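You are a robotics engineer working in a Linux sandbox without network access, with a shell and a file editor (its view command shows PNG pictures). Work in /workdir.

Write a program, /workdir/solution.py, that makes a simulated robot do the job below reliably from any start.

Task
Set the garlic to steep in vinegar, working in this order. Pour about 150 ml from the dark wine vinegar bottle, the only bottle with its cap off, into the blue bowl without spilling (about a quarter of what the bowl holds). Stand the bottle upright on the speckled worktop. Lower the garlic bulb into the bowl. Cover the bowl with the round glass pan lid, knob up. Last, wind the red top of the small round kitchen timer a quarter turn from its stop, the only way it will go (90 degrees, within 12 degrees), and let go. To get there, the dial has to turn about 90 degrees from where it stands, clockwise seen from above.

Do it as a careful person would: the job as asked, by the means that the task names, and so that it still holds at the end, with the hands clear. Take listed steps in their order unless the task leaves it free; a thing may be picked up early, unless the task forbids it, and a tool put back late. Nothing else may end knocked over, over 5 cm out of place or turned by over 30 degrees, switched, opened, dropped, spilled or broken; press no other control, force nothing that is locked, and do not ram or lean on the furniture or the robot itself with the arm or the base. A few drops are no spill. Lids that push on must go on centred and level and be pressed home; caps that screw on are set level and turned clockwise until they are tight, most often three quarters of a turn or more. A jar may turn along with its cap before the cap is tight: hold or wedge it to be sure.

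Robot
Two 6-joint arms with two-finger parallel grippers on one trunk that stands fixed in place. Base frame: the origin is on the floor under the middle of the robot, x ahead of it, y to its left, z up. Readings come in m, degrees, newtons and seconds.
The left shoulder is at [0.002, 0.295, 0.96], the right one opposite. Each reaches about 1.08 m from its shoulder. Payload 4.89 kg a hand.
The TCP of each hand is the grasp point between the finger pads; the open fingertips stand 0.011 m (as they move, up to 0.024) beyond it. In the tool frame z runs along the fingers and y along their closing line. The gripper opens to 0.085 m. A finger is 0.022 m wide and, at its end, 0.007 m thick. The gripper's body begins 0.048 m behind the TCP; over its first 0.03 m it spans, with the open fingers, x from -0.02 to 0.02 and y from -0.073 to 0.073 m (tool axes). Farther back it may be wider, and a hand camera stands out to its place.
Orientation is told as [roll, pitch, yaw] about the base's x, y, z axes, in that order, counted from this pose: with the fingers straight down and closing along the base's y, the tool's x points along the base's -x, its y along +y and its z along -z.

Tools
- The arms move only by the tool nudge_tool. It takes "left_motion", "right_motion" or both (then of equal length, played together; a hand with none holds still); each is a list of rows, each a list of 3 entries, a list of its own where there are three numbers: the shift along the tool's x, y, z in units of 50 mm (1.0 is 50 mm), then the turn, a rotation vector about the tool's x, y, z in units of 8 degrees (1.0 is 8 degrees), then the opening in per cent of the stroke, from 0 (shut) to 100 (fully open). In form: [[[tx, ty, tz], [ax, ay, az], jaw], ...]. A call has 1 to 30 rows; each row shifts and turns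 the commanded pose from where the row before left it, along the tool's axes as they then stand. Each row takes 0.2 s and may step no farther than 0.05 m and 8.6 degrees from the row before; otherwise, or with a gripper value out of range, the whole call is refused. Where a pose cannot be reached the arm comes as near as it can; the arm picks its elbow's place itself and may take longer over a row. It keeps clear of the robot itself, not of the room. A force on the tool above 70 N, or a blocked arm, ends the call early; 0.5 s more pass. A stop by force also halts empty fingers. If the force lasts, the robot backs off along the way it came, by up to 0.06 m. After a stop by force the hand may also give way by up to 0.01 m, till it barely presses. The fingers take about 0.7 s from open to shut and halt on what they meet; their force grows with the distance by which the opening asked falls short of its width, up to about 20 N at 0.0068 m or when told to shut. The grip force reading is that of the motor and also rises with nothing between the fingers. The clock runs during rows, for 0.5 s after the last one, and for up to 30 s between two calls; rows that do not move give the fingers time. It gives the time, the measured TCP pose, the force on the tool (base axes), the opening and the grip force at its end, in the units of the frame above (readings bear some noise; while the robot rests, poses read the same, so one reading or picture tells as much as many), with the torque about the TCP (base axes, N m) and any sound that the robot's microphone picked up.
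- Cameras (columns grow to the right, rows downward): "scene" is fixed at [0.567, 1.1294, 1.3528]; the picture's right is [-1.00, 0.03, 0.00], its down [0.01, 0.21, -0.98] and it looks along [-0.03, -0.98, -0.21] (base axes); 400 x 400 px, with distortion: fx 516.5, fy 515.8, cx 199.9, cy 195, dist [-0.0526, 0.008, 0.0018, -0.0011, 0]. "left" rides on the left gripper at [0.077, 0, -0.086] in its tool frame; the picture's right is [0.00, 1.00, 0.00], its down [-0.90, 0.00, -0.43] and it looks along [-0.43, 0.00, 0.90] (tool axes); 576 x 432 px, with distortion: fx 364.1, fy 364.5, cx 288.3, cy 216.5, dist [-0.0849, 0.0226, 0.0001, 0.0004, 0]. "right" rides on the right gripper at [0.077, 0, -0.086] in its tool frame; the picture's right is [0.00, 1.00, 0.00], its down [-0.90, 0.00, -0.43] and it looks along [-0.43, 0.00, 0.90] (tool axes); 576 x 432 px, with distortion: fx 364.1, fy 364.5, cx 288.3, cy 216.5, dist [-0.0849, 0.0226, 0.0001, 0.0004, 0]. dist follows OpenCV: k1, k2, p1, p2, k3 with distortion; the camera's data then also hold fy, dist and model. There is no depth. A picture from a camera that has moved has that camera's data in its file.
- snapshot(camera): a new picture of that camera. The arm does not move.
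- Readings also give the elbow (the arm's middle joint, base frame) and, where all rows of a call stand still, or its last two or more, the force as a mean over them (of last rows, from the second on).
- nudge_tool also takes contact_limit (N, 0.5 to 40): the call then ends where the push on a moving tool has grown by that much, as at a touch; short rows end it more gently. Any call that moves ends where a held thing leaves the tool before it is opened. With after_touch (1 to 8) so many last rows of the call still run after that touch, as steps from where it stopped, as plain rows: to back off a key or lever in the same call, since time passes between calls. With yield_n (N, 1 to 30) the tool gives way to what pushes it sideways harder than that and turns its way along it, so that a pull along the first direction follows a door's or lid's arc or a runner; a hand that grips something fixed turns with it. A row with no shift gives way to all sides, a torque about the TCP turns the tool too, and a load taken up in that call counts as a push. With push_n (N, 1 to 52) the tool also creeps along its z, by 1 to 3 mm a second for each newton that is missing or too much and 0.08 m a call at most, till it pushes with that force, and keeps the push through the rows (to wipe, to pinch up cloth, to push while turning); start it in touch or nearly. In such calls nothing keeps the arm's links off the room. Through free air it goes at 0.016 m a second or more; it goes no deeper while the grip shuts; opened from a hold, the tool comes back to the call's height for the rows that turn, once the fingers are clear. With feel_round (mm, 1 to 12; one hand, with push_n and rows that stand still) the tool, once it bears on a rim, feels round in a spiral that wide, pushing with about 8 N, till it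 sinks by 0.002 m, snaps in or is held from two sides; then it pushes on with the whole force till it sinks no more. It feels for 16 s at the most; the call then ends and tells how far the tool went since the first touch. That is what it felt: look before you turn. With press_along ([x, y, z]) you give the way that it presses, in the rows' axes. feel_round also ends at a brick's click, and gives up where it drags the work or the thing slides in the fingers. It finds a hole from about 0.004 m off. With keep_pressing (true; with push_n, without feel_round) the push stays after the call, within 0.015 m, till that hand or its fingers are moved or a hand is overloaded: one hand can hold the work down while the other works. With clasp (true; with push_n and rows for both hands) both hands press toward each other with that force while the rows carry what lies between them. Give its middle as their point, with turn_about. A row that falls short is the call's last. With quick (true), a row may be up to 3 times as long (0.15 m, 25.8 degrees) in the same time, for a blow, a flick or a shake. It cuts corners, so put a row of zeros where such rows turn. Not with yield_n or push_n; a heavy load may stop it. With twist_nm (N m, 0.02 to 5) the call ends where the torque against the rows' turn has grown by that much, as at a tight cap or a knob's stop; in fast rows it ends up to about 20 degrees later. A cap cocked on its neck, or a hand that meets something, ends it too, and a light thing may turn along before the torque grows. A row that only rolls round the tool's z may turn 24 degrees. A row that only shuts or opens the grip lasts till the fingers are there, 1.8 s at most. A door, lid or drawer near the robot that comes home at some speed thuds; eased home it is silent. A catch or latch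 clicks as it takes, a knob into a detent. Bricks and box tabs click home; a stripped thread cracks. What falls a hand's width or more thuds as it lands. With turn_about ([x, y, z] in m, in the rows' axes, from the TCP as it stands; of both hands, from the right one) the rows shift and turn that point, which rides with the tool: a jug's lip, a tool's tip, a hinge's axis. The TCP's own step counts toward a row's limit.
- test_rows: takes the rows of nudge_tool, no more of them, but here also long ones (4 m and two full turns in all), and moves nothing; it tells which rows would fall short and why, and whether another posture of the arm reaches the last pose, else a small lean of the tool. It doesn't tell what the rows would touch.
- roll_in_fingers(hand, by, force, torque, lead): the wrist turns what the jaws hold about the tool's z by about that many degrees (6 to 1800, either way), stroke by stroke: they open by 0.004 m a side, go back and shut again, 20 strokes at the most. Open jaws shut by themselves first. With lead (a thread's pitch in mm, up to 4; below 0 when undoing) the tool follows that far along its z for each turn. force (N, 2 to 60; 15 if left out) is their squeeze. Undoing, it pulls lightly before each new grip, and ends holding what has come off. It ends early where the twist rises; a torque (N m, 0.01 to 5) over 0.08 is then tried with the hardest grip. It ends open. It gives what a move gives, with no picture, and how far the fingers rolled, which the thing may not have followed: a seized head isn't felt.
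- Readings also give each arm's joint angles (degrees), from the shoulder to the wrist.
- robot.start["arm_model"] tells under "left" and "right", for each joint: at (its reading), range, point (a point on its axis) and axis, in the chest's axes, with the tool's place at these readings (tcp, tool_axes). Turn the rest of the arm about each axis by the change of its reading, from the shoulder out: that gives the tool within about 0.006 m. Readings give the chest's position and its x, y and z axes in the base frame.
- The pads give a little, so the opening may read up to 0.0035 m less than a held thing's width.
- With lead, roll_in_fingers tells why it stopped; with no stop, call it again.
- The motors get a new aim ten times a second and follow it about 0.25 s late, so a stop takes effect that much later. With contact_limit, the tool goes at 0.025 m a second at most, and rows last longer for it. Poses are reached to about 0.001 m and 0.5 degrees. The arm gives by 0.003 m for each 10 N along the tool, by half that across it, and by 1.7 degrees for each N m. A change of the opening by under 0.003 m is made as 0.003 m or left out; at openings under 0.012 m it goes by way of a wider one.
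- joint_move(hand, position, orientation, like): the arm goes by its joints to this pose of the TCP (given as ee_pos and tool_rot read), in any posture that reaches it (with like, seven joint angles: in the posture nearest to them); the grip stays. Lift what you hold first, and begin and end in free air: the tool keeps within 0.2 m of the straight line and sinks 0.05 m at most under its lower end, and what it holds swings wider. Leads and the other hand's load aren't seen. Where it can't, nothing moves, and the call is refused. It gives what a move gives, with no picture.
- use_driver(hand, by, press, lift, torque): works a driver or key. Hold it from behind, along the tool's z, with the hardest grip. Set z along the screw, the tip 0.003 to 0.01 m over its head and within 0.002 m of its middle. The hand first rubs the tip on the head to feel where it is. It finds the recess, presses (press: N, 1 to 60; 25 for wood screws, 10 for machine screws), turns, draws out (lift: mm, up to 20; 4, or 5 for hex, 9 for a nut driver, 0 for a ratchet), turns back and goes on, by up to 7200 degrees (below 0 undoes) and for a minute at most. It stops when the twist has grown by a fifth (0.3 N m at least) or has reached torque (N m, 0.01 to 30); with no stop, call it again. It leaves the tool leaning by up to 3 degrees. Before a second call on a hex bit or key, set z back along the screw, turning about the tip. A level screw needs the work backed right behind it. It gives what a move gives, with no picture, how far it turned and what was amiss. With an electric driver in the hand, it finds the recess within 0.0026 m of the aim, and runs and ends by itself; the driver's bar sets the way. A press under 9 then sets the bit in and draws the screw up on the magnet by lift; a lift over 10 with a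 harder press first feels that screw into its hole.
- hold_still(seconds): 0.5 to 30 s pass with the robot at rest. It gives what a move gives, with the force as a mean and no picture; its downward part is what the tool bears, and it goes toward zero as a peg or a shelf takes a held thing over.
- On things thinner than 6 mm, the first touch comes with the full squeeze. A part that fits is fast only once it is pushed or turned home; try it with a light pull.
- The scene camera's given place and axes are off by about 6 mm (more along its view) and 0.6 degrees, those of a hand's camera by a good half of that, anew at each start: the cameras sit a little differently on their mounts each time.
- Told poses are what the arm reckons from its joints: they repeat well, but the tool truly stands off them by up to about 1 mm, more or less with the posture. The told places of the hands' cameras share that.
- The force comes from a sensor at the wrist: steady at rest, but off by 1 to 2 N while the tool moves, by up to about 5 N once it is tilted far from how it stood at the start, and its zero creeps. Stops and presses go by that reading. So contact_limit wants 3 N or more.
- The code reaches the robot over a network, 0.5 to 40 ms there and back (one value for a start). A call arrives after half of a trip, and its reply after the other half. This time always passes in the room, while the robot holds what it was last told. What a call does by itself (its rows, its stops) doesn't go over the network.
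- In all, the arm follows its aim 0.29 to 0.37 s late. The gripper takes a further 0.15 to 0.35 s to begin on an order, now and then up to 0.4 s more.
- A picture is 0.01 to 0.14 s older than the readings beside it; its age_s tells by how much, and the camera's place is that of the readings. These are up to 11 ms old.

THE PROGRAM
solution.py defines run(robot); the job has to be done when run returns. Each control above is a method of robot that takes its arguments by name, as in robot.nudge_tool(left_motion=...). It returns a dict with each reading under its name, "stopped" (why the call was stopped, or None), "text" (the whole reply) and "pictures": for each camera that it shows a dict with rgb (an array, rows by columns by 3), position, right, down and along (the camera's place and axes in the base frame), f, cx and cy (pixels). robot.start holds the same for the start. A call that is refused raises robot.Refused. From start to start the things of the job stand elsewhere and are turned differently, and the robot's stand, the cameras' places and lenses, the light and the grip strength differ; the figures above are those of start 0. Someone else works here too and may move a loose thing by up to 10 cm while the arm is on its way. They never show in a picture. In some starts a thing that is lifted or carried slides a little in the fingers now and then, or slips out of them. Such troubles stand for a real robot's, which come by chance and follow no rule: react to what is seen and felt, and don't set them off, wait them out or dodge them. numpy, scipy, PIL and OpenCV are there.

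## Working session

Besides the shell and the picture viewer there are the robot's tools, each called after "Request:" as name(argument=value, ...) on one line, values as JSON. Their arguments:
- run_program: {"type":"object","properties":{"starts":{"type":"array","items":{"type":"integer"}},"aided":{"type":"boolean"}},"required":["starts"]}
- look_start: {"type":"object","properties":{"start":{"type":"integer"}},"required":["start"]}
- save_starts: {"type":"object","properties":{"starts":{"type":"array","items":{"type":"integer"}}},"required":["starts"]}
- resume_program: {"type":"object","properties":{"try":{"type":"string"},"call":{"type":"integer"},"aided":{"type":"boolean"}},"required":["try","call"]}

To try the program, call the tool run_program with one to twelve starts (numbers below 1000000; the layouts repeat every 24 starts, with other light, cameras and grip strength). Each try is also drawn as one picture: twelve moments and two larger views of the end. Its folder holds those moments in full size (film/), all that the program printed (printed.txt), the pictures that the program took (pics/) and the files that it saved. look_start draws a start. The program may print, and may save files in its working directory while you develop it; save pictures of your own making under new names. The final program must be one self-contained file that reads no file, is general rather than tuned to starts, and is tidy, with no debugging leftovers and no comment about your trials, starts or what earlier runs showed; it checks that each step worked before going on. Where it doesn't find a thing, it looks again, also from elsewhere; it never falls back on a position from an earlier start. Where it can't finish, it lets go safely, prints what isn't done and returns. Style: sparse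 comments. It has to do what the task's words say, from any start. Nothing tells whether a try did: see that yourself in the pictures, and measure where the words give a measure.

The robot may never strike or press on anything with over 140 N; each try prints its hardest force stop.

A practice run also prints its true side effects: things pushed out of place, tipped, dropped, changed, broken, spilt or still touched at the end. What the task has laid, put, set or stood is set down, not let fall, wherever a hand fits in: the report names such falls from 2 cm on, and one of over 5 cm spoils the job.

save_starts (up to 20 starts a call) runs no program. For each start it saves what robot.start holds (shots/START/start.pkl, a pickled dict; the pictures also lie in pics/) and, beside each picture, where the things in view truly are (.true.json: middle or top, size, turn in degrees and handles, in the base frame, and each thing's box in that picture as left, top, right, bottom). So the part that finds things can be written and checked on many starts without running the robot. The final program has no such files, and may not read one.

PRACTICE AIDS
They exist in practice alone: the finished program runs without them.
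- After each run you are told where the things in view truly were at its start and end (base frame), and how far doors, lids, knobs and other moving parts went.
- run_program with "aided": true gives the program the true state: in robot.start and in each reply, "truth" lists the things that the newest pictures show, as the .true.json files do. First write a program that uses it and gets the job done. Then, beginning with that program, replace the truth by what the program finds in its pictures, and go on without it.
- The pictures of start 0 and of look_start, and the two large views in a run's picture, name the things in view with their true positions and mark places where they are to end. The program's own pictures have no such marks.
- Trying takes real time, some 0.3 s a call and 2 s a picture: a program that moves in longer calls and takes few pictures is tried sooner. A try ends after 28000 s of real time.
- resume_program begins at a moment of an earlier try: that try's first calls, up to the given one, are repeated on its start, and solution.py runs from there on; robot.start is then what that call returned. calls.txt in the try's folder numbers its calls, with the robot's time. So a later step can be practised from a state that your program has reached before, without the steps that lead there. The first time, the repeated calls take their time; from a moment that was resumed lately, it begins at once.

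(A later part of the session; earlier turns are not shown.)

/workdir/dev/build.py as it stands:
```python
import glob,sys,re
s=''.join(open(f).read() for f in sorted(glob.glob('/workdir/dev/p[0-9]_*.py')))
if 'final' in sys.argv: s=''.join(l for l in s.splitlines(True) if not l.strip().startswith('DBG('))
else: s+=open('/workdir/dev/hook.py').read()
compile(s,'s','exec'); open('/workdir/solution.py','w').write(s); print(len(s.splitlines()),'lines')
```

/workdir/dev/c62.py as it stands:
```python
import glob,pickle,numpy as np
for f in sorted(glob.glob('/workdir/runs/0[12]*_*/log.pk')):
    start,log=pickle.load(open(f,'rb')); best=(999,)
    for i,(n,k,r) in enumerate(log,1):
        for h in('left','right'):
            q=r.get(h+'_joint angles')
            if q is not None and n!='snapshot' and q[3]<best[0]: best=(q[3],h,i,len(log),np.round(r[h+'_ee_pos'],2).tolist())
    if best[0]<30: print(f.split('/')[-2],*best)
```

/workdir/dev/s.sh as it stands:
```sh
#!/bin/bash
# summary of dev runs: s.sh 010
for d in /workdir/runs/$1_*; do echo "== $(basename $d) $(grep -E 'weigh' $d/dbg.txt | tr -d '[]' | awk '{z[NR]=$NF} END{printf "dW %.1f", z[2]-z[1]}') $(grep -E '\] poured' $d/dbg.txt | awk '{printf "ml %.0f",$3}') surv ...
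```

Request:
run_program(starts=[409618,2415,10,23,14,19], aided=true)

```text
start 409618: the program ran to its end; ended at 283 s after 181 calls; force stops 0; side effects: none; picture: runs/028_start409618/film.png
truly, at the start (base frame, m): wine vinegar bottle middle [0.854, 0.06, 1.071], turned -159.0 degrees; cereal bowl middle [0.64, -0.201, 0.979], turned 2.0 degrees; garlic bulb middle [0.721, -0.012, 0.973], turned 75.0 degrees; saucepan lid middle [0.562, 0.013, 0.974], turned -78.0 degrees; dial middle [0.477, -0.331, 0.993], turned to 0.0 degrees (shut 0.0, open 355.0); kitchen timer middle [0.477, -0.331, 0.962], turned 170.0 degrees; mixer dial middle [0.579, -0.48, 0.989], turned to 0.0 degrees (shut 0.0, open 90.0); mixer jug middle [0.718, -0.42, 1.129], turned -90.0 degrees; jug mixer plug middle [0.52, -0.678, 1.1], turned -180.0 degrees; front large ring knob middle [0.44, 0.49, 0.872], turned to 0.0 degrees (shut 0.0, open 150.0); jug mixer middle [0.744, -0.42, 1.101], turned -90.0 degrees; jug mixer cord middle [0.573, -0.634, 0.972]; front small ring knob middle [0.44, 0.375, 0.872], turned to 0.0 degrees (shut 0.0, open 150.0)
truly, at the end (base frame, m): wine vinegar bottle middle [0.833, 0.048, 1.071], turned -149.0 degrees; cereal bowl middle [0.64, -0.201, 0.979], turned 2.0 degrees; garlic bulb middle [0.641, -0.201, 0.981], turned 61.0 degrees; saucepan lid middle [0.641, -0.197, 1.042], turned -58.0 degrees; dial middle [0.477, -0.331, 0.993], turned to 89.7 degrees (shut 0.0, open 355.0); kitchen timer middle [0.477, -0.331, 0.962], turned 169.0 degrees; jug mixer plug middle [0.52, -0.678, 1.1], turned -180.0 degrees; mixer lid middle [0.77, -0.42, 1.26], turned -90.0 degrees; mixer dial middle [0.579, -0.48,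 0.989], turned to 0.0 degrees (shut 0.0, open 90.0); mixer jug middle [0.718, -0.42, 1.129], turned -90.0 degrees; back small ring knob middle [0.44, 0.26, 0.872], turned to 0.0 degrees (shut 0.0, open 150.0); front small ring knob middle [0.44, 0.375, 0.872], turned to 0.0 degrees (shut 0.0, open 150.0); jug mixer cord middle [0.573, -0.634, 0.972]; back large ring knob middle [0.44, 0.145, 0.872], turned to 0.0 degrees (shut 0.0, open 150.0)
truly, parts that move: dial turns from 0 (shut) to 355 (open) degrees: 0 at the start, 0 to 90.4 on the way, 89.7 at the end; mixer dial turns from 0 (shut) to 90 (open) degrees: 0 at the start, 0 to 0 on the way, 0 at the end; front large ring knob turns from 0 (shut) to 150 (open) degrees: 0 at the start, 0 to 0 on the way, 0 at the end; front small ring knob turns from 0 (shut) to 150 (open) degrees: 0 at the start, 0 to 0 on the way, 0 at the end; back small ring knob turns from 0 (shut) to 150 (open) degrees: 0 at the start, 0 to 0 on the way, 0 at the end; back large ring knob turns from 0 (shut) to 150 (open) degrees: 0 at the start, 0 to 0 on the way, 0 at the end; top corner unit drawer slides from 0 (shut) to 475 (open) mm: 0 at the start, 0 to 0 on the way, 0 at the end; oven temperature dial turns from 0 (shut) to 260 (open) degrees: 0 at the start, 0 to 0 on the way, 0 at the end
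Done: about 148 ml poured, timer wound by 92 degrees
cpu 57 calls 181 rss 365

start 2415: the program ran to its end; ended at 289 s after 182 calls; force stops 0; side effects: none; picture: runs/028_start2415/film.png
truly, at the start (base frame, m): wine vinegar bottle middle [0.877, 0.118, 1.071], turned 180.0 degrees; cereal bowl middle [0.66, -0.14, 0.979], turned -90.0 degrees; corner worktop top [0.78, -0.24, 0.945], turned -90.0 degrees; garlic bulb middle [0.792, 0.114, 0.973], turned 74.0 degrees; saucepan lid middle [0.578, 0.058, 0.974], turned 85.0 degrees; dial middle [0.514, -0.24, 0.993], turned to 0.0 degrees (shut 0.0, open 355.0); back large ring knob middle [0.49, 0.195, 0.872], turned to 0.0 degrees (shut 0.0, open 150.0); back small ring knob middle [0.49, 0.31, 0.872], turned to 0.0 degrees (shut 0.0, open 150.0); kitchen timer middle [0.514, -0.24, 0.962], turned -11.0 degrees; front small ring knob middle [0.49, 0.425, 0.872], turned to 0.0 degrees (shut 0.0, open 150.0)
truly, at the end (base frame, m): wine vinegar bottle middle [0.855, 0.047, 1.071], turned 170.0 degrees; cereal bowl middle [0.66, -0.14, 0.979], turned -90.0 degrees; corner worktop top [0.78, -0.24, 0.945], turned -90.0 degrees; garlic bulb middle [0.659, -0.141, 0.981], turned 44.0 degrees; saucepan lid middle [0.659, -0.141, 1.042], turned 94.0 degrees; dial middle [0.514, -0.239, 0.993], turned to 90.7 degrees (shut 0.0, open 355.0); jug mixer plug middle [0.57, -0.628, 1.1], turned 180.0 degrees; mixer dial middle [0.629, -0.43, 0.989], turned to 0.0 degrees (shut 0.0, open 90.0); kitchen timer middle [0.514, -0.239, 0.962], turned -11.0 degrees; mixer lid middle [0.82, -0.37, 1.26], turned -90.0 degrees; back small ring knob middle [0.49, 0.31, 0.872], turned to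 0.0 degrees (shut 0.0, open 150.0); mixer jug middle [0.767, -0.37, 1.129], turned -90.0 degrees; back large ring knob middle [0.49, 0.195, 0.872], turned to 0.0 degrees (shut 0.0, open 150.0); jug mixer cord middle [0.623, -0.584, 0.972]
truly, parts that move: dial turns from 0 (shut) to 355 (open) degrees: 0 at the start, 0 to 91.5 on the way, 90.7 at the end; back large ring knob turns from 0 (shut) to 150 (open) degrees: 0 at the start, 0 to 0 on the way, 0 at the end; back small ring knob turns from 0 (shut) to 150 (open) degrees: 0 at the start, 0 to 0 on the way, 0 at the end; front small ring knob turns from 0 (shut) to 150 (open) degrees: 0 at the start, 0 to 0 on the way, 0 at the end; mixer dial turns from 0 (shut) to 90 (open) degrees: 0 at the start, 0 to 0 on the way, 0 at the end; top corner unit drawer slides from 0 (shut) to 475 (open) mm: 0 at the start, 0 to 0 on the way, 0 at the end; oven temperature dial turns from 0 (shut) to 260 (open) degrees: 0 at the start, 0 to 0 on the way, 0 at the end
Done: about 157 ml poured, timer wound by 92 degrees
cpu 58 calls 182 rss 380

start 10: the program ran to its end; ended at 302 s after 195 calls; force stops 0; side effects: none; picture: runs/028_start10/film.png
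truly, at the start (base frame, m): wine vinegar bottle middle [0.854, 0.06, 1.071], turned -159.0 degrees; cereal bowl middle [0.64, -0.201, 0.979], turned 2.0 degrees; corner worktop top [0.73, -0.29, 0.945], turned -90.0 degrees; garlic bulb middle [0.721, -0.012, 0.973], turned 75.0 degrees; saucepan lid middle [0.562, 0.013, 0.974], turned -78.0 degrees; dial middle [0.477, -0.331, 0.993], turned to 0.0 degrees (shut 0.0, open 355.0); back large ring knob middle [0.44, 0.145, 0.872], turned to 0.0 degrees (shut 0.0, open 150.0); back small ring knob middle [0.44, 0.26, 0.872], turned to 0.0 degrees (shut 0.0, open 150.0); kitchen timer middle [0.477, -0.331, 0.962], turned 170.0 degrees
truly, at the end (base frame, m): wine vinegar bottle middle [0.817, 0.047, 1.071], turned -157.0 degrees; cereal bowl middle [0.64, -0.201, 0.979], turned 2.0 degrees; corner worktop top [0.73, -0.29, 0.945], turned -90.0 degrees; garlic bulb middle [0.641, -0.202, 0.981], turned 56.0 degrees; saucepan lid middle [0.641, -0.198, 1.042], turned -96.0 degrees; dial middle [0.476, -0.331, 0.993], turned to 90.2 degrees (shut 0.0, open 355.0); kitchen timer middle [0.476, -0.331, 0.962], turned 170.0 degrees; jug mixer plug middle [0.52, -0.678, 1.1], turned 180.0 degrees; mixer lid middle [0.77, -0.42, 1.26], turned -90.0 degrees; mixer dial middle [0.579, -0.48, 0.989], turned to 0.0 degrees (shut 0.0, open 90.0); mixer jug middle [0.717, -0.42, 1.129], turned -90.0 degrees; jug mixer cord middle [0.573, -0.634, 0.972]
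truly, parts that move: dial turns from 0 (shut) to 355 (open) degrees: 0 at the start, 0 to 90.9 on the way, 90.2 at the end; back large ring knob turns from 0 (shut) to 150 (open) degrees: 0 at the start, 0 to 0 on the way, 0 at the end; back small ring knob turns from 0 (shut) to 150 (open) degrees: 0 at the start, 0 to 0 on the way, 0 at the end; front small ring knob turns from 0 (shut) to 150 (open) degrees: 0 at the start, 0 to 0 on the way, 0 at the end; mixer dial turns from 0 (shut) to 90 (open) degrees: 0 at the start, 0 to 0 on the way, 0 at the end; top corner unit drawer slides from 0 (shut) to 475 (open) mm: 0 at the start, 0 to 0 on the way, 0 at the end
pour: the bottle is slipping
Done: about 145 ml poured, timer wound by 92 degrees
cpu 59 calls 195 rss 387

start 23: the program ran to its end; ended at 282 s after 184 calls; force stops 0; side effects: none; picture: runs/028_start23/film.png
truly, at the start (base frame, m): wine vinegar bottle middle [0.743, 0.068, 1.071], turned 92.0 degrees; cereal bowl middle [0.56, -0.19, 0.979], turned -90.0 degrees; corner worktop top [0.68, -0.29, 0.945], turned -90.0 degrees; garlic bulb middle [0.651, 0.011, 0.973], turned -54.0 degrees; saucepan lid middle [0.5, -0.01, 0.974], turned -90.0 degrees; dial middle [0.431, -0.345, 0.993], turned to 0.0 degrees (shut 0.0, open 355.0); front large ring knob middle [0.39, 0.49, 0.872], turned to 0.0 degrees (shut 0.0, open 150.0); mixer lid middle [0.72, -0.42, 1.26], turned -90.0 degrees; kitchen timer middle [0.431, -0.345, 0.962], turned 29.0 degrees; front small ring knob middle [0.39, 0.375, 0.872], turned to 0.0 degrees (shut 0.0, open 150.0); mixer jug middle [0.667, -0.42, 1.129], turned -90.0 degrees; mixer dial middle [0.529, -0.48, 0.989], turned to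 0.0 degrees (shut 0.0, open 90.0); jug mixer plug middle [0.47, -0.678, 1.1], turned 180.0 degrees; back small ring knob middle [0.39, 0.26, 0.872], turned to 0.0 degrees (shut 0.0, open 150.0)
truly, at the end (base frame, m): wine vinegar bottle middle [0.747, 0.013, 1.071], turned 92.0 degrees; cereal bowl middle [0.56, -0.19, 0.979], turned -90.0 degrees; corner worktop top [0.68, -0.29, 0.945], turned -90.0 degrees; garlic bulb middle [0.559, -0.189, 0.981], turned -74.0 degrees; saucepan lid middle [0.559, -0.191, 1.042], turned -40.0 degrees; dial middle [0.431, -0.347, 0.993], turned to 86.6 degrees (shut 0.0, open 355.0); mixer lid middle [0.72, -0.42, 1.26], turned -90.0 degrees; mixer jug middle [0.667, -0.42, 1.129], turned -90.0 degrees; kitchen timer middle [0.431, -0.347, 0.962], turned 25.0 degrees; jug mixer plug middle [0.47, -0.678, 1.1], turned 180.0 degrees; mixer dial middle [0.529, -0.48, 0.989], turned to 0.0 degrees (shut 0.0, open 90.0); jug mixer cord middle [0.523, -0.634, 0.972]; jug mixer middle [0.694, -0.42, 1.101], turned -90.0 degrees; back small ring knob middle [0.39, 0.26, 0.872], turned to 0.0 degrees (shut 0.0, open 150.0); back large ring knob middle [0.39, 0.145, 0.872], turned to 0.0 degrees (shut 0.0, open 150.0)
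truly, parts that move: dial turns from 0 (shut) to 355 (open) degrees: 0 at the start, 0 to 87.3 on the way, 86.6 at the end; front large ring knob turns from 0 (shut) to 150 (open) degrees: 0 at the start, 0 to 0 on the way, 0 at the end; front small ring knob turns from 0 (shut) to 150 (open) degrees: 0 at the start, 0 to 0 on the way, 0 at the end; mixer dial turns from 0 (shut) to 90 (open) degrees: 0 at the start, 0 to 0 on the way, 0 at the end; back small ring knob turns from 0 (shut) to 150 (open) degrees: 0 at the start, 0 to 0 on the way, 0 at the end; back large ring knob turns from 0 (shut) to 150 (open) degrees: 0 at the start, 0 to 0 on the way, 0 at the end; oven temperature dial turns from 0 (shut) to 260 (open) degrees: 0 at the start, 0 to 0 on the way, 0 at the end; top corner unit drawer slides from 0 (shut) to 475 (open) mm: 0 at the start, 0 to 0 on the way, 0 at the end
Done: about 151 ml poured, timer wound by 92 degrees
cpu 57 calls 184 rss 385

start 14: the program ran to its end; ended at 286 s after 180 calls; force stops 0; side effects: none; picture: runs/028_start14/film.png
truly, at the start (base frame, m): wine vinegar bottle middle [0.804, 0.06, 1.071], turned -159.0 degrees; cereal bowl middle [0.56, -0.19, 0.979], turned -90.0 degrees; corner worktop top [0.68, -0.29, 0.945], turned -90.0 degrees; garlic bulb middle [0.698, 0.047, 0.973], turned -156.0 degrees; saucepan lid middle [0.49, -0.004, 0.974], turned -175.0 degrees; dial middle [0.426, -0.331, 0.993], turned to 0.0 degrees (shut 0.0, open 355.0); kitchen timer middle [0.426, -0.331, 0.962], turned -27.0 degrees; mixer lid middle [0.72, -0.42, 1.26], turned -90.0 degrees; mixer jug middle [0.667, -0.42, 1.129], turned -90.0 degrees; mixer dial middle [0.529, -0.48, 0.989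], turned to 0.0 degrees (shut 0.0, open 90.0); bicarbonate lid middle [0.728, -0.1, 1.061], turned -162.0 degrees; jug mixer middle [0.694, -0.42, 1.101], turned -90.0 degrees
truly, at the end (base frame, m): wine vinegar bottle middle [0.663, -0.037, 1.071], turned -159.0 degrees; cereal bowl middle [0.56, -0.19, 0.979], turned -90.0 degrees; corner worktop top [0.68, -0.29, 0.945], turned -90.0 degrees; garlic bulb middle [0.56, -0.191, 0.981], turned -115.0 degrees; saucepan lid middle [0.56, -0.191, 1.042], turned 145.0 degrees; dial middle [0.426, -0.331, 0.993], turned to 90.8 degrees (shut 0.0, open 355.0); mixer lid middle [0.72, -0.42, 1.26], turned -90.0 degrees; mixer jug middle [0.667, -0.42, 1.129], turned -90.0 degrees; kitchen timer middle [0.426, -0.331, 0.962], turned -27.0 degrees; jug mixer plug middle [0.47, -0.678, 1.1], turned 180.0 degrees; mixer dial middle [0.529, -0.48, 0.989], turned to 0.0 degrees (shut 0.0, open 90.0); jug mixer cord middle [0.523, -0.634, 0.972]; jug mixer middle [0.694, -0.42, 1.101], turned -90.0 degrees
truly, parts that move: dial turns from 0 (shut) to 355 (open) degrees: 0 at the start, 0 to 91.5 on the way, 90.8 at the end; mixer dial turns from 0 (shut) to 90 (open) degrees: 0 at the start, 0 to 0 on the way, 0 at the end; back large ring knob turns from 0 (shut) to 150 (open) degrees: 0 at the start, 0 to 0 on the way, 0 at the end; back small ring knob turns from 0 (shut) to 150 (open) degrees: 0 at the start, 0 to 0 on the way, 0 at the end; front small ring knob turns from 0 (shut) to 150 (open) degrees: 0 at the start, 0 to 0 on the way, 0 at the end; oven temperature dial turns from 0 (shut) to 260 (open) degrees: 0 at the start, 0 to 0 on the way, 0 at the end; top corner unit drawer slides from 0 (shut) to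 475 (open) mm: 0 at the start, 0 to 0 on the way, 0 at the end
Done: about 156 ml poured, timer wound by 92 degrees
cpu 58 calls 180 rss 384

start 19: the program ran to its end; ended at 281 s after 186 calls; force stops 0; side effects: none; picture: runs/028_start19/film.png
truly, at the start (base frame, m): wine vinegar bottle middle [0.782, 0.066, 1.071], turned -7.0 degrees; cereal bowl middle [0.56, -0.19, 0.979], turned -90.0 degrees; corner worktop top [0.68, -0.29, 0.945], turned -90.0 degrees; garlic bulb middle [0.67, 0.033, 0.973], turned 134.0 degrees; saucepan lid middle [0.5, -0.01, 0.974], turned -90.0 degrees; dial middle [0.43, -0.282, 0.993], turned to 0.0 degrees (shut 0.0, open 355.0); mixer lid middle [0.72, -0.42, 1.26], turned -90.0 degrees; kitchen timer middle [0.43, -0.282, 0.962], turned 110.0 degrees; mixer jug middle [0.668, -0.42, 1.129], turned -90.0 degrees; mixer dial middle [0.529, -0.48, 0.989], turned to 0.0 degrees (shut 0.0, open 90.0); front large ring knob middle [0.39, 0.49, 0.872], turned to 0.0 degrees (shut 0.0, open 150.0); jug mixer plug middle [0.47, -0.678, 1.1], turned -180.0 degrees
truly, at the end (base frame, m): wine vinegar bottle middle [0.759, 0.061, 1.071], turned 13.0 degrees; cereal bowl middle [0.56, -0.19, 0.979], turned -90.0 degrees; corner worktop top [0.68, -0.29, 0.945], turned -90.0 degrees; garlic bulb middle [0.559, -0.189, 0.981], turned 110.0 degrees; saucepan lid middle [0.56, -0.19, 1.042], turned -120.0 degrees; dial middle [0.43, -0.283, 0.993], turned to 89.9 degrees (shut 0.0, open 355.0); mixer lid middle [0.72, -0.42, 1.26], turned -90.0 degrees; mixer jug middle [0.668, -0.42, 1.129], turned -90.0 degrees; jug mixer plug middle [0.47, -0.678, 1.1], turned -180.0 degrees; mixer dial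 middle [0.529, -0.48, 0.989], turned to 0.0 degrees (shut 0.0, open 90.0); kitchen timer middle [0.43, -0.283, 0.962], turned 109.0 degrees; jug mixer cord middle [0.523, -0.634, 0.972]; jug mixer middle [0.694, -0.42, 1.101], turned -90.0 degrees; back small ring knob middle [0.39, 0.26, 0.872], turned to 0.0 degrees (shut 0.0, open 150.0); front small ring knob middle [0.39, 0.375, 0.872], turned to 0.0 degrees (shut 0.0, open 150.0); back large ring knob middle [0.39, 0.145, 0.872], turned to 0.0 degrees (shut 0.0, open 150.0)
truly, parts that move: dial turns from 0 (shut) to 355 (open) degrees: 0 at the start, 0 to 90.6 on the way, 89.9 at the end; mixer dial turns from 0 (shut) to 90 (open) degrees: 0 at the start, 0 to 0 on the way, 0 at the end; front large ring knob turns from 0 (shut) to 150 (open) degrees: 0 at the start, 0 to 0 on the way, 0 at the end; back small ring knob turns from 0 (shut) to 150 (open) degrees: 0 at the start, 0 to 0 on the way, 0 at the end; front small ring knob turns from 0 (shut) to 150 (open) degrees: 0 at the start, 0 to 0 on the way, 0 at the end; back large ring knob turns from 0 (shut) to 150 (open) degrees: 0 at the start, 0 to 0 on the way, 0 at the end; top corner unit drawer slides from 0 (shut) to 475 (open) mm: 0 at the start, 0 to 0 on the way, 0 at the end; oven temperature dial turns from 0 (shut) to 260 (open) degrees: 0 at the start, 0 to 0 on the way, 0 at the end
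Done: about 156 ml poured, timer wound by 92 degrees
cpu 58 calls 186 rss 393
```

```bash
cd /workdir/dev; bash s.sh 028; python3 c60.py 028; python3 c62.py | grep 028; grep -B3 -A14 "slipping" ../runs/028_start10/dbg.txt | cut -c1-180
```

```text
== 028_start10 dW 0.0 ml 145 survey 0.73 0.85 0.56 0.87 0.87  gaps 0.022 0.022 0.0302 0.0594 0.0347  pour 0.0174 0.0171  minroute -0.0041 above 0.0008 0.0011 0.0079  searches 0
[40] PRINT pour: the bottle is slipping
== 028_start14 dW 0.0 ml 156 survey 0.68 0.85 0.57 0.85 0.89  gaps 0.0237 0.0237 0.0594 0.052  pour 0.0177 0.0177  minroute 0.0031 above 0.0001 0.0002 0.0001  searches 0
== 028_start19 dW 0.0 ml 156 survey 0.63 0.82 0.46 0.8 0.87  gaps 0.0178 0.0239 0.0594 0.0202  pour 0.0164 0.0162  minroute -0.0002 above 0.0003 -0.0006 0.0002  searches 0
== 028_start23 dW 0.0 ml 151 survey 0.46 0.81 0.52 0.79 0.84  gaps 0.0426 0.0282 0.0594 0.0458  pour 0.0142 0.0142  minroute 0.0032 above -0.0004 0.0 0.0003  searches 0
== 028_start2415 dW 0.0 ml 157 survey 0.6 0.81 0.58 0.85 0.93  gaps 0.0219 0.0165 0.0594 0.0376  pour 0.0178 0.0178  minroute 0.0024 above -0.0002 -0.0001 0.0  searches 0
== 028_start409618 dW 0.0 ml 148 survey 0.74 0.86 0.57 0.88 0.94  gaps 0.0212 0.0302 0.0594 0.0503  pour 0.0172 0.0172  minroute 0.0006 above 0.0002 0.001 0.0001  searches 0
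028_start10 0.022 15 left [0.58, 0.15, 1.26] 
028_start14 0.022 15 left [0.56, 0.1, 1.26] 
028_start19 0.022 15 left [0.56, 0.1, 1.26] 
028_start23 0.022 15 left [0.56, 0.1, 1.26] 
028_start2415 0.023 15 left [0.57, 0.13, 1.26] 
028_start409618 0.022 15 left [0.58, 0.15, 1.26] 
028_start10 18.5 left 178 195 [0.63, -0.18, 1.18]
028_start23 22.7 left 167 184 [0.54, -0.2, 1.18]
028_start2415 28.3 left 165 182 [0.64, -0.14, 1.18]
028_start409618 21.0 left 164 181 [0.63, -0.2, 1.14]
[37] spot bottle 1 0.58 [0.8529 0.0603 0.9449] moved 1.4 home 0.57 TRUE [0.854, 0.06, 1.071] 0 
[37] grasp bottle gap 0.022 q [ 16.  41.  58. -11. -91.   0.] TRUE [0.854, 0.06, 1.071] 0 
[39]   opening 0.0776 F [ 1.1 -3.3  2.7] off [ 0.0319 -0.7176  0.7632]
[40] PRINT pour: the bottle is slipping
[44] watch 40 0.13 0.34 -0.0037 [ -4.  -5.  77.  80.  82. -44.]
[44] route right 157 gap -0.0037 ends [-0.003  -0.0037] len 0.0 zmax 1.286
[46] spot bowl 1 0.74 [ 0.6396 -0.2027  0.9449] moved 0.0 home 0.74 TRUE [0.64, -0.201, 0.979] 0 
[46] route left 153 gap 0.0738 ends [0.0798 0.0738] len 0.05 zmax 1.124
[48] spot bottle 1 0.57 [0.8509 0.0612 0.9449] moved 3.4 home 0.57 TRUE [0.851, 0.061, 1.071] 0 
[50] spot bottle 1 0.57 [0.8514 0.0615 0.9449] moved 3.0 home 0.57 TRUE [0.851, 0.061, 1.071] 0 
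[52] spot bottle 1 0.55 [0.8507 0.0612 0.9449] moved 3.6 home 0.55 TRUE [0.851, 0.061, 1.071] 0 
[52] grasp bottle gap 0.022 q [ 16.  41.  58. -11. -91.   0.] TRUE [0.851, 0.061, 1.071] 0 
[54]   opening 0.0772 F [-1.  -2.3  2.6] off [-0.7149  0.0875  1.1632]
[55]   lifted 0.0772 F [ 2.  -3.3 -8.4] M [0.26 0.38 0.37] TRUE [0.852, 0.061, 1.115] 0 
[55] pour plan -10.0 -0.01 0.0 gap 0.0174 [[  36.   30.   65.  -17. -114.    9.]
 [  41.   34.   74.   13. -141.  -77.]]
[55] route left 119 gap 0.0021 ends [0.0021 0.0345] len 0.32 zmax 1.12
[56] watch 40 0.13 0.34 -0.0037 [ -4.  -5.  77.  80.  82. -44.]
```

View /workdir/runs/028_start409618/film.png

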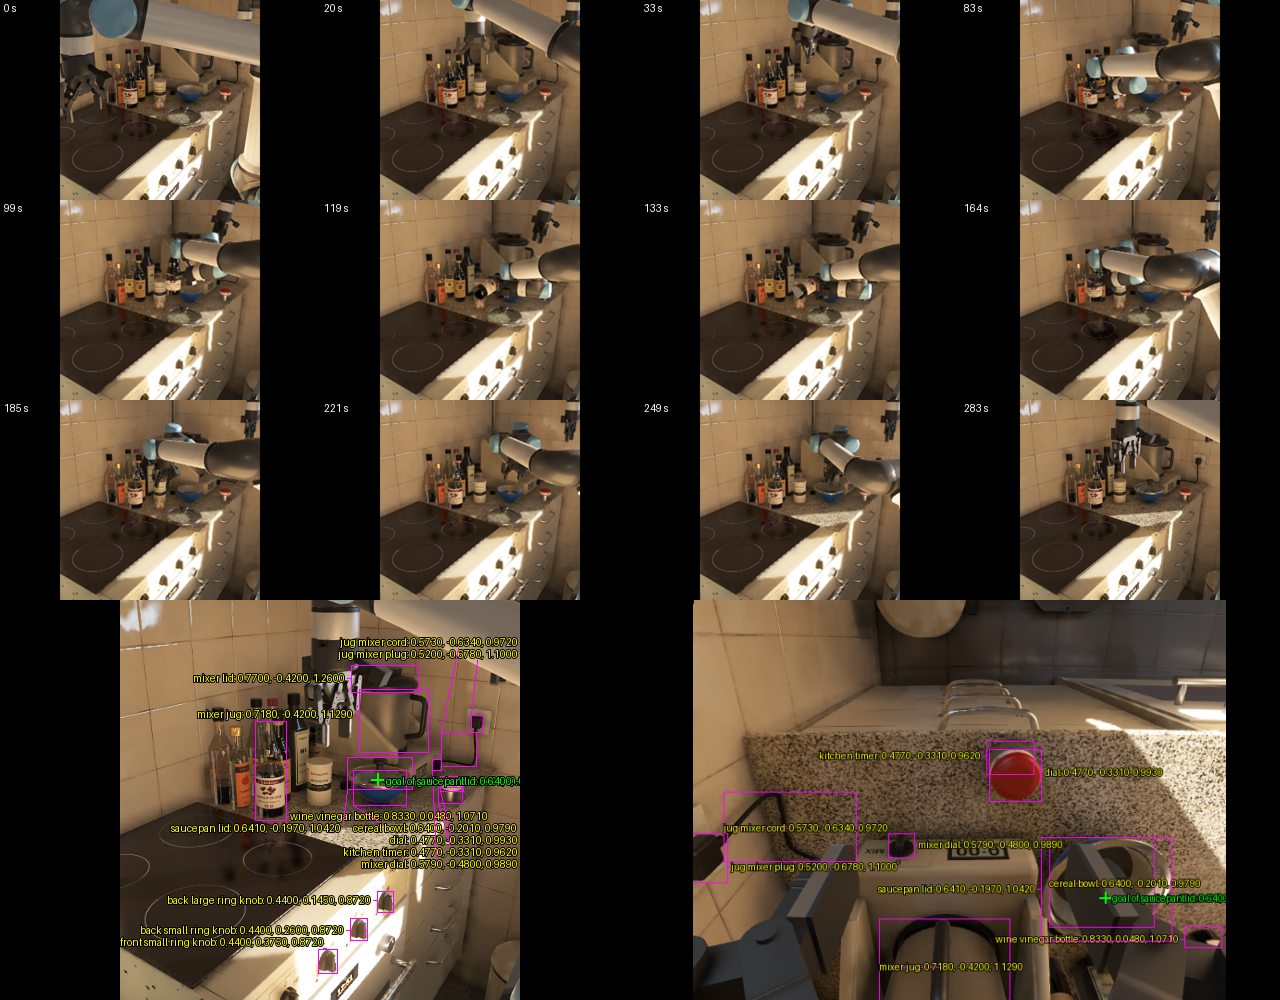

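```bash
cd /workdir; python3 dev/build.py final; awk 'length>120' solution.py | wc -l; grep -cE "DBG|truth|open\(|pickle" solution.py; python3 -m pyflakes solution.py 2>&1 | head; python3 -c "import ast;ast.parse(open('solution.py').read())"; cp solution.py dev/final_v3.py; diff dev/final_v2.py dev/final_v3.py
```

```text
1419 lines
0
0
python3.13: No module named pyflakes
474,475c474,475
<     # Wall cupboards hang this far over the worktop and this far back from its edge.
<     HEADROOM, CUPBOARD_SETBACK = .645, .24
---
>     # The wall cupboards and the side of the cooker hood hang this far over the worktop and back from its edge.
>     HEADROOM, CUPBOARD_SETBACK, HOOD_SETBACK = .645, .24, .08
483c483
<         self.front = MAP_CORNER[0] + front / 1000
---
>         self.front, self.left = MAP_CORNER + np.array([front, left]) / 1000
535c535,537
<         cupboards = np.maximum(self.HEADROOM - height, self.front + self.CUPBOARD_SETBACK - points[..., 0])
---
>         behind = points[..., 0] - self.front
>         hood = np.maximum(self.HOOD_SETBACK - behind, abs(points[..., 1] - self.left) - .04)
>         overhead = np.maximum(self.HEADROOM - height, np.minimum(self.CUPBOARD_SETBACK - behind, hood))
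537c539
<         return np.minimum.reduce([clutter, height + ROOMY, cupboards, points[..., 1] - self.right_wall])
---
>         return np.minimum.reduce([clutter, height + ROOMY, overhead, points[..., 1] - self.right_wall])
775c777,778
<         detours = np.vstack([np.zeros(3), ring(np.zeros(3), .05, 0, 8), ring(np.zeros(3), .11, 0, 8)])
---
>         rings = ((0, 0, 1), (.05, 0, 8), (.11, 0, 8), (0, -.04, 1), (.08, -.04, 8))
>         detours = np.vstack([ring(np.zeros(3), *each) for each in rings])
778c781
<         corners[:, 2, :2] = (places[0, :2] + places[4, :2]) / 2 + detours[detour, :2]
---
>         corners[:, 2] = (places[0] + places[4]) / 2 + detours[detour]
782c785
<         joints, able = joints.reshape(-1, 5, 6), able.reshape(-1, 5)[:, 1:4].all(1)
---
>         joints, able = joints.reshape(-1, 5, 6), (able.reshape(-1, 5) | (corners == places).all(2)).all(1)
1161c1164,1166
<         arm.go(arm.position - .11 * arm.axes[:, 2], stride=.015)
---
>         line = arm.position - np.outer(np.linspace(.07, .11, 5), arm.axes[:, 2])
>         able = arm.solve(line, np.tile(arm.axes, (len(line), 1, 1)), arm.joints)[1]
>         arm.go(line[able][-1] if able.any() else line[0], stride=.015)
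1313c1318,1321
<         if not self.holds(lid):
---
>         def covered():
>             return np.linalg.norm(lid.foot - bowl.foot - bowl.heights[-1] * UP) < .01
> 
>         if not self.holds(lid) and not covered():
1315,1316c1323,1325
<         self.lower(self.close_in(arm, bowl, covers, .02), .02)
<         self.release(LID_OPENING)
---
>         if self.holds(lid):
>             self.lower(self.close_in(arm, bowl, covers, .02), .02)
>             self.release(LID_OPENING)
1319c1328
<         if np.linalg.norm(lid.foot - bowl.foot - bowl.heights[-1] * UP) > .01:
---
>         if not covered():
```

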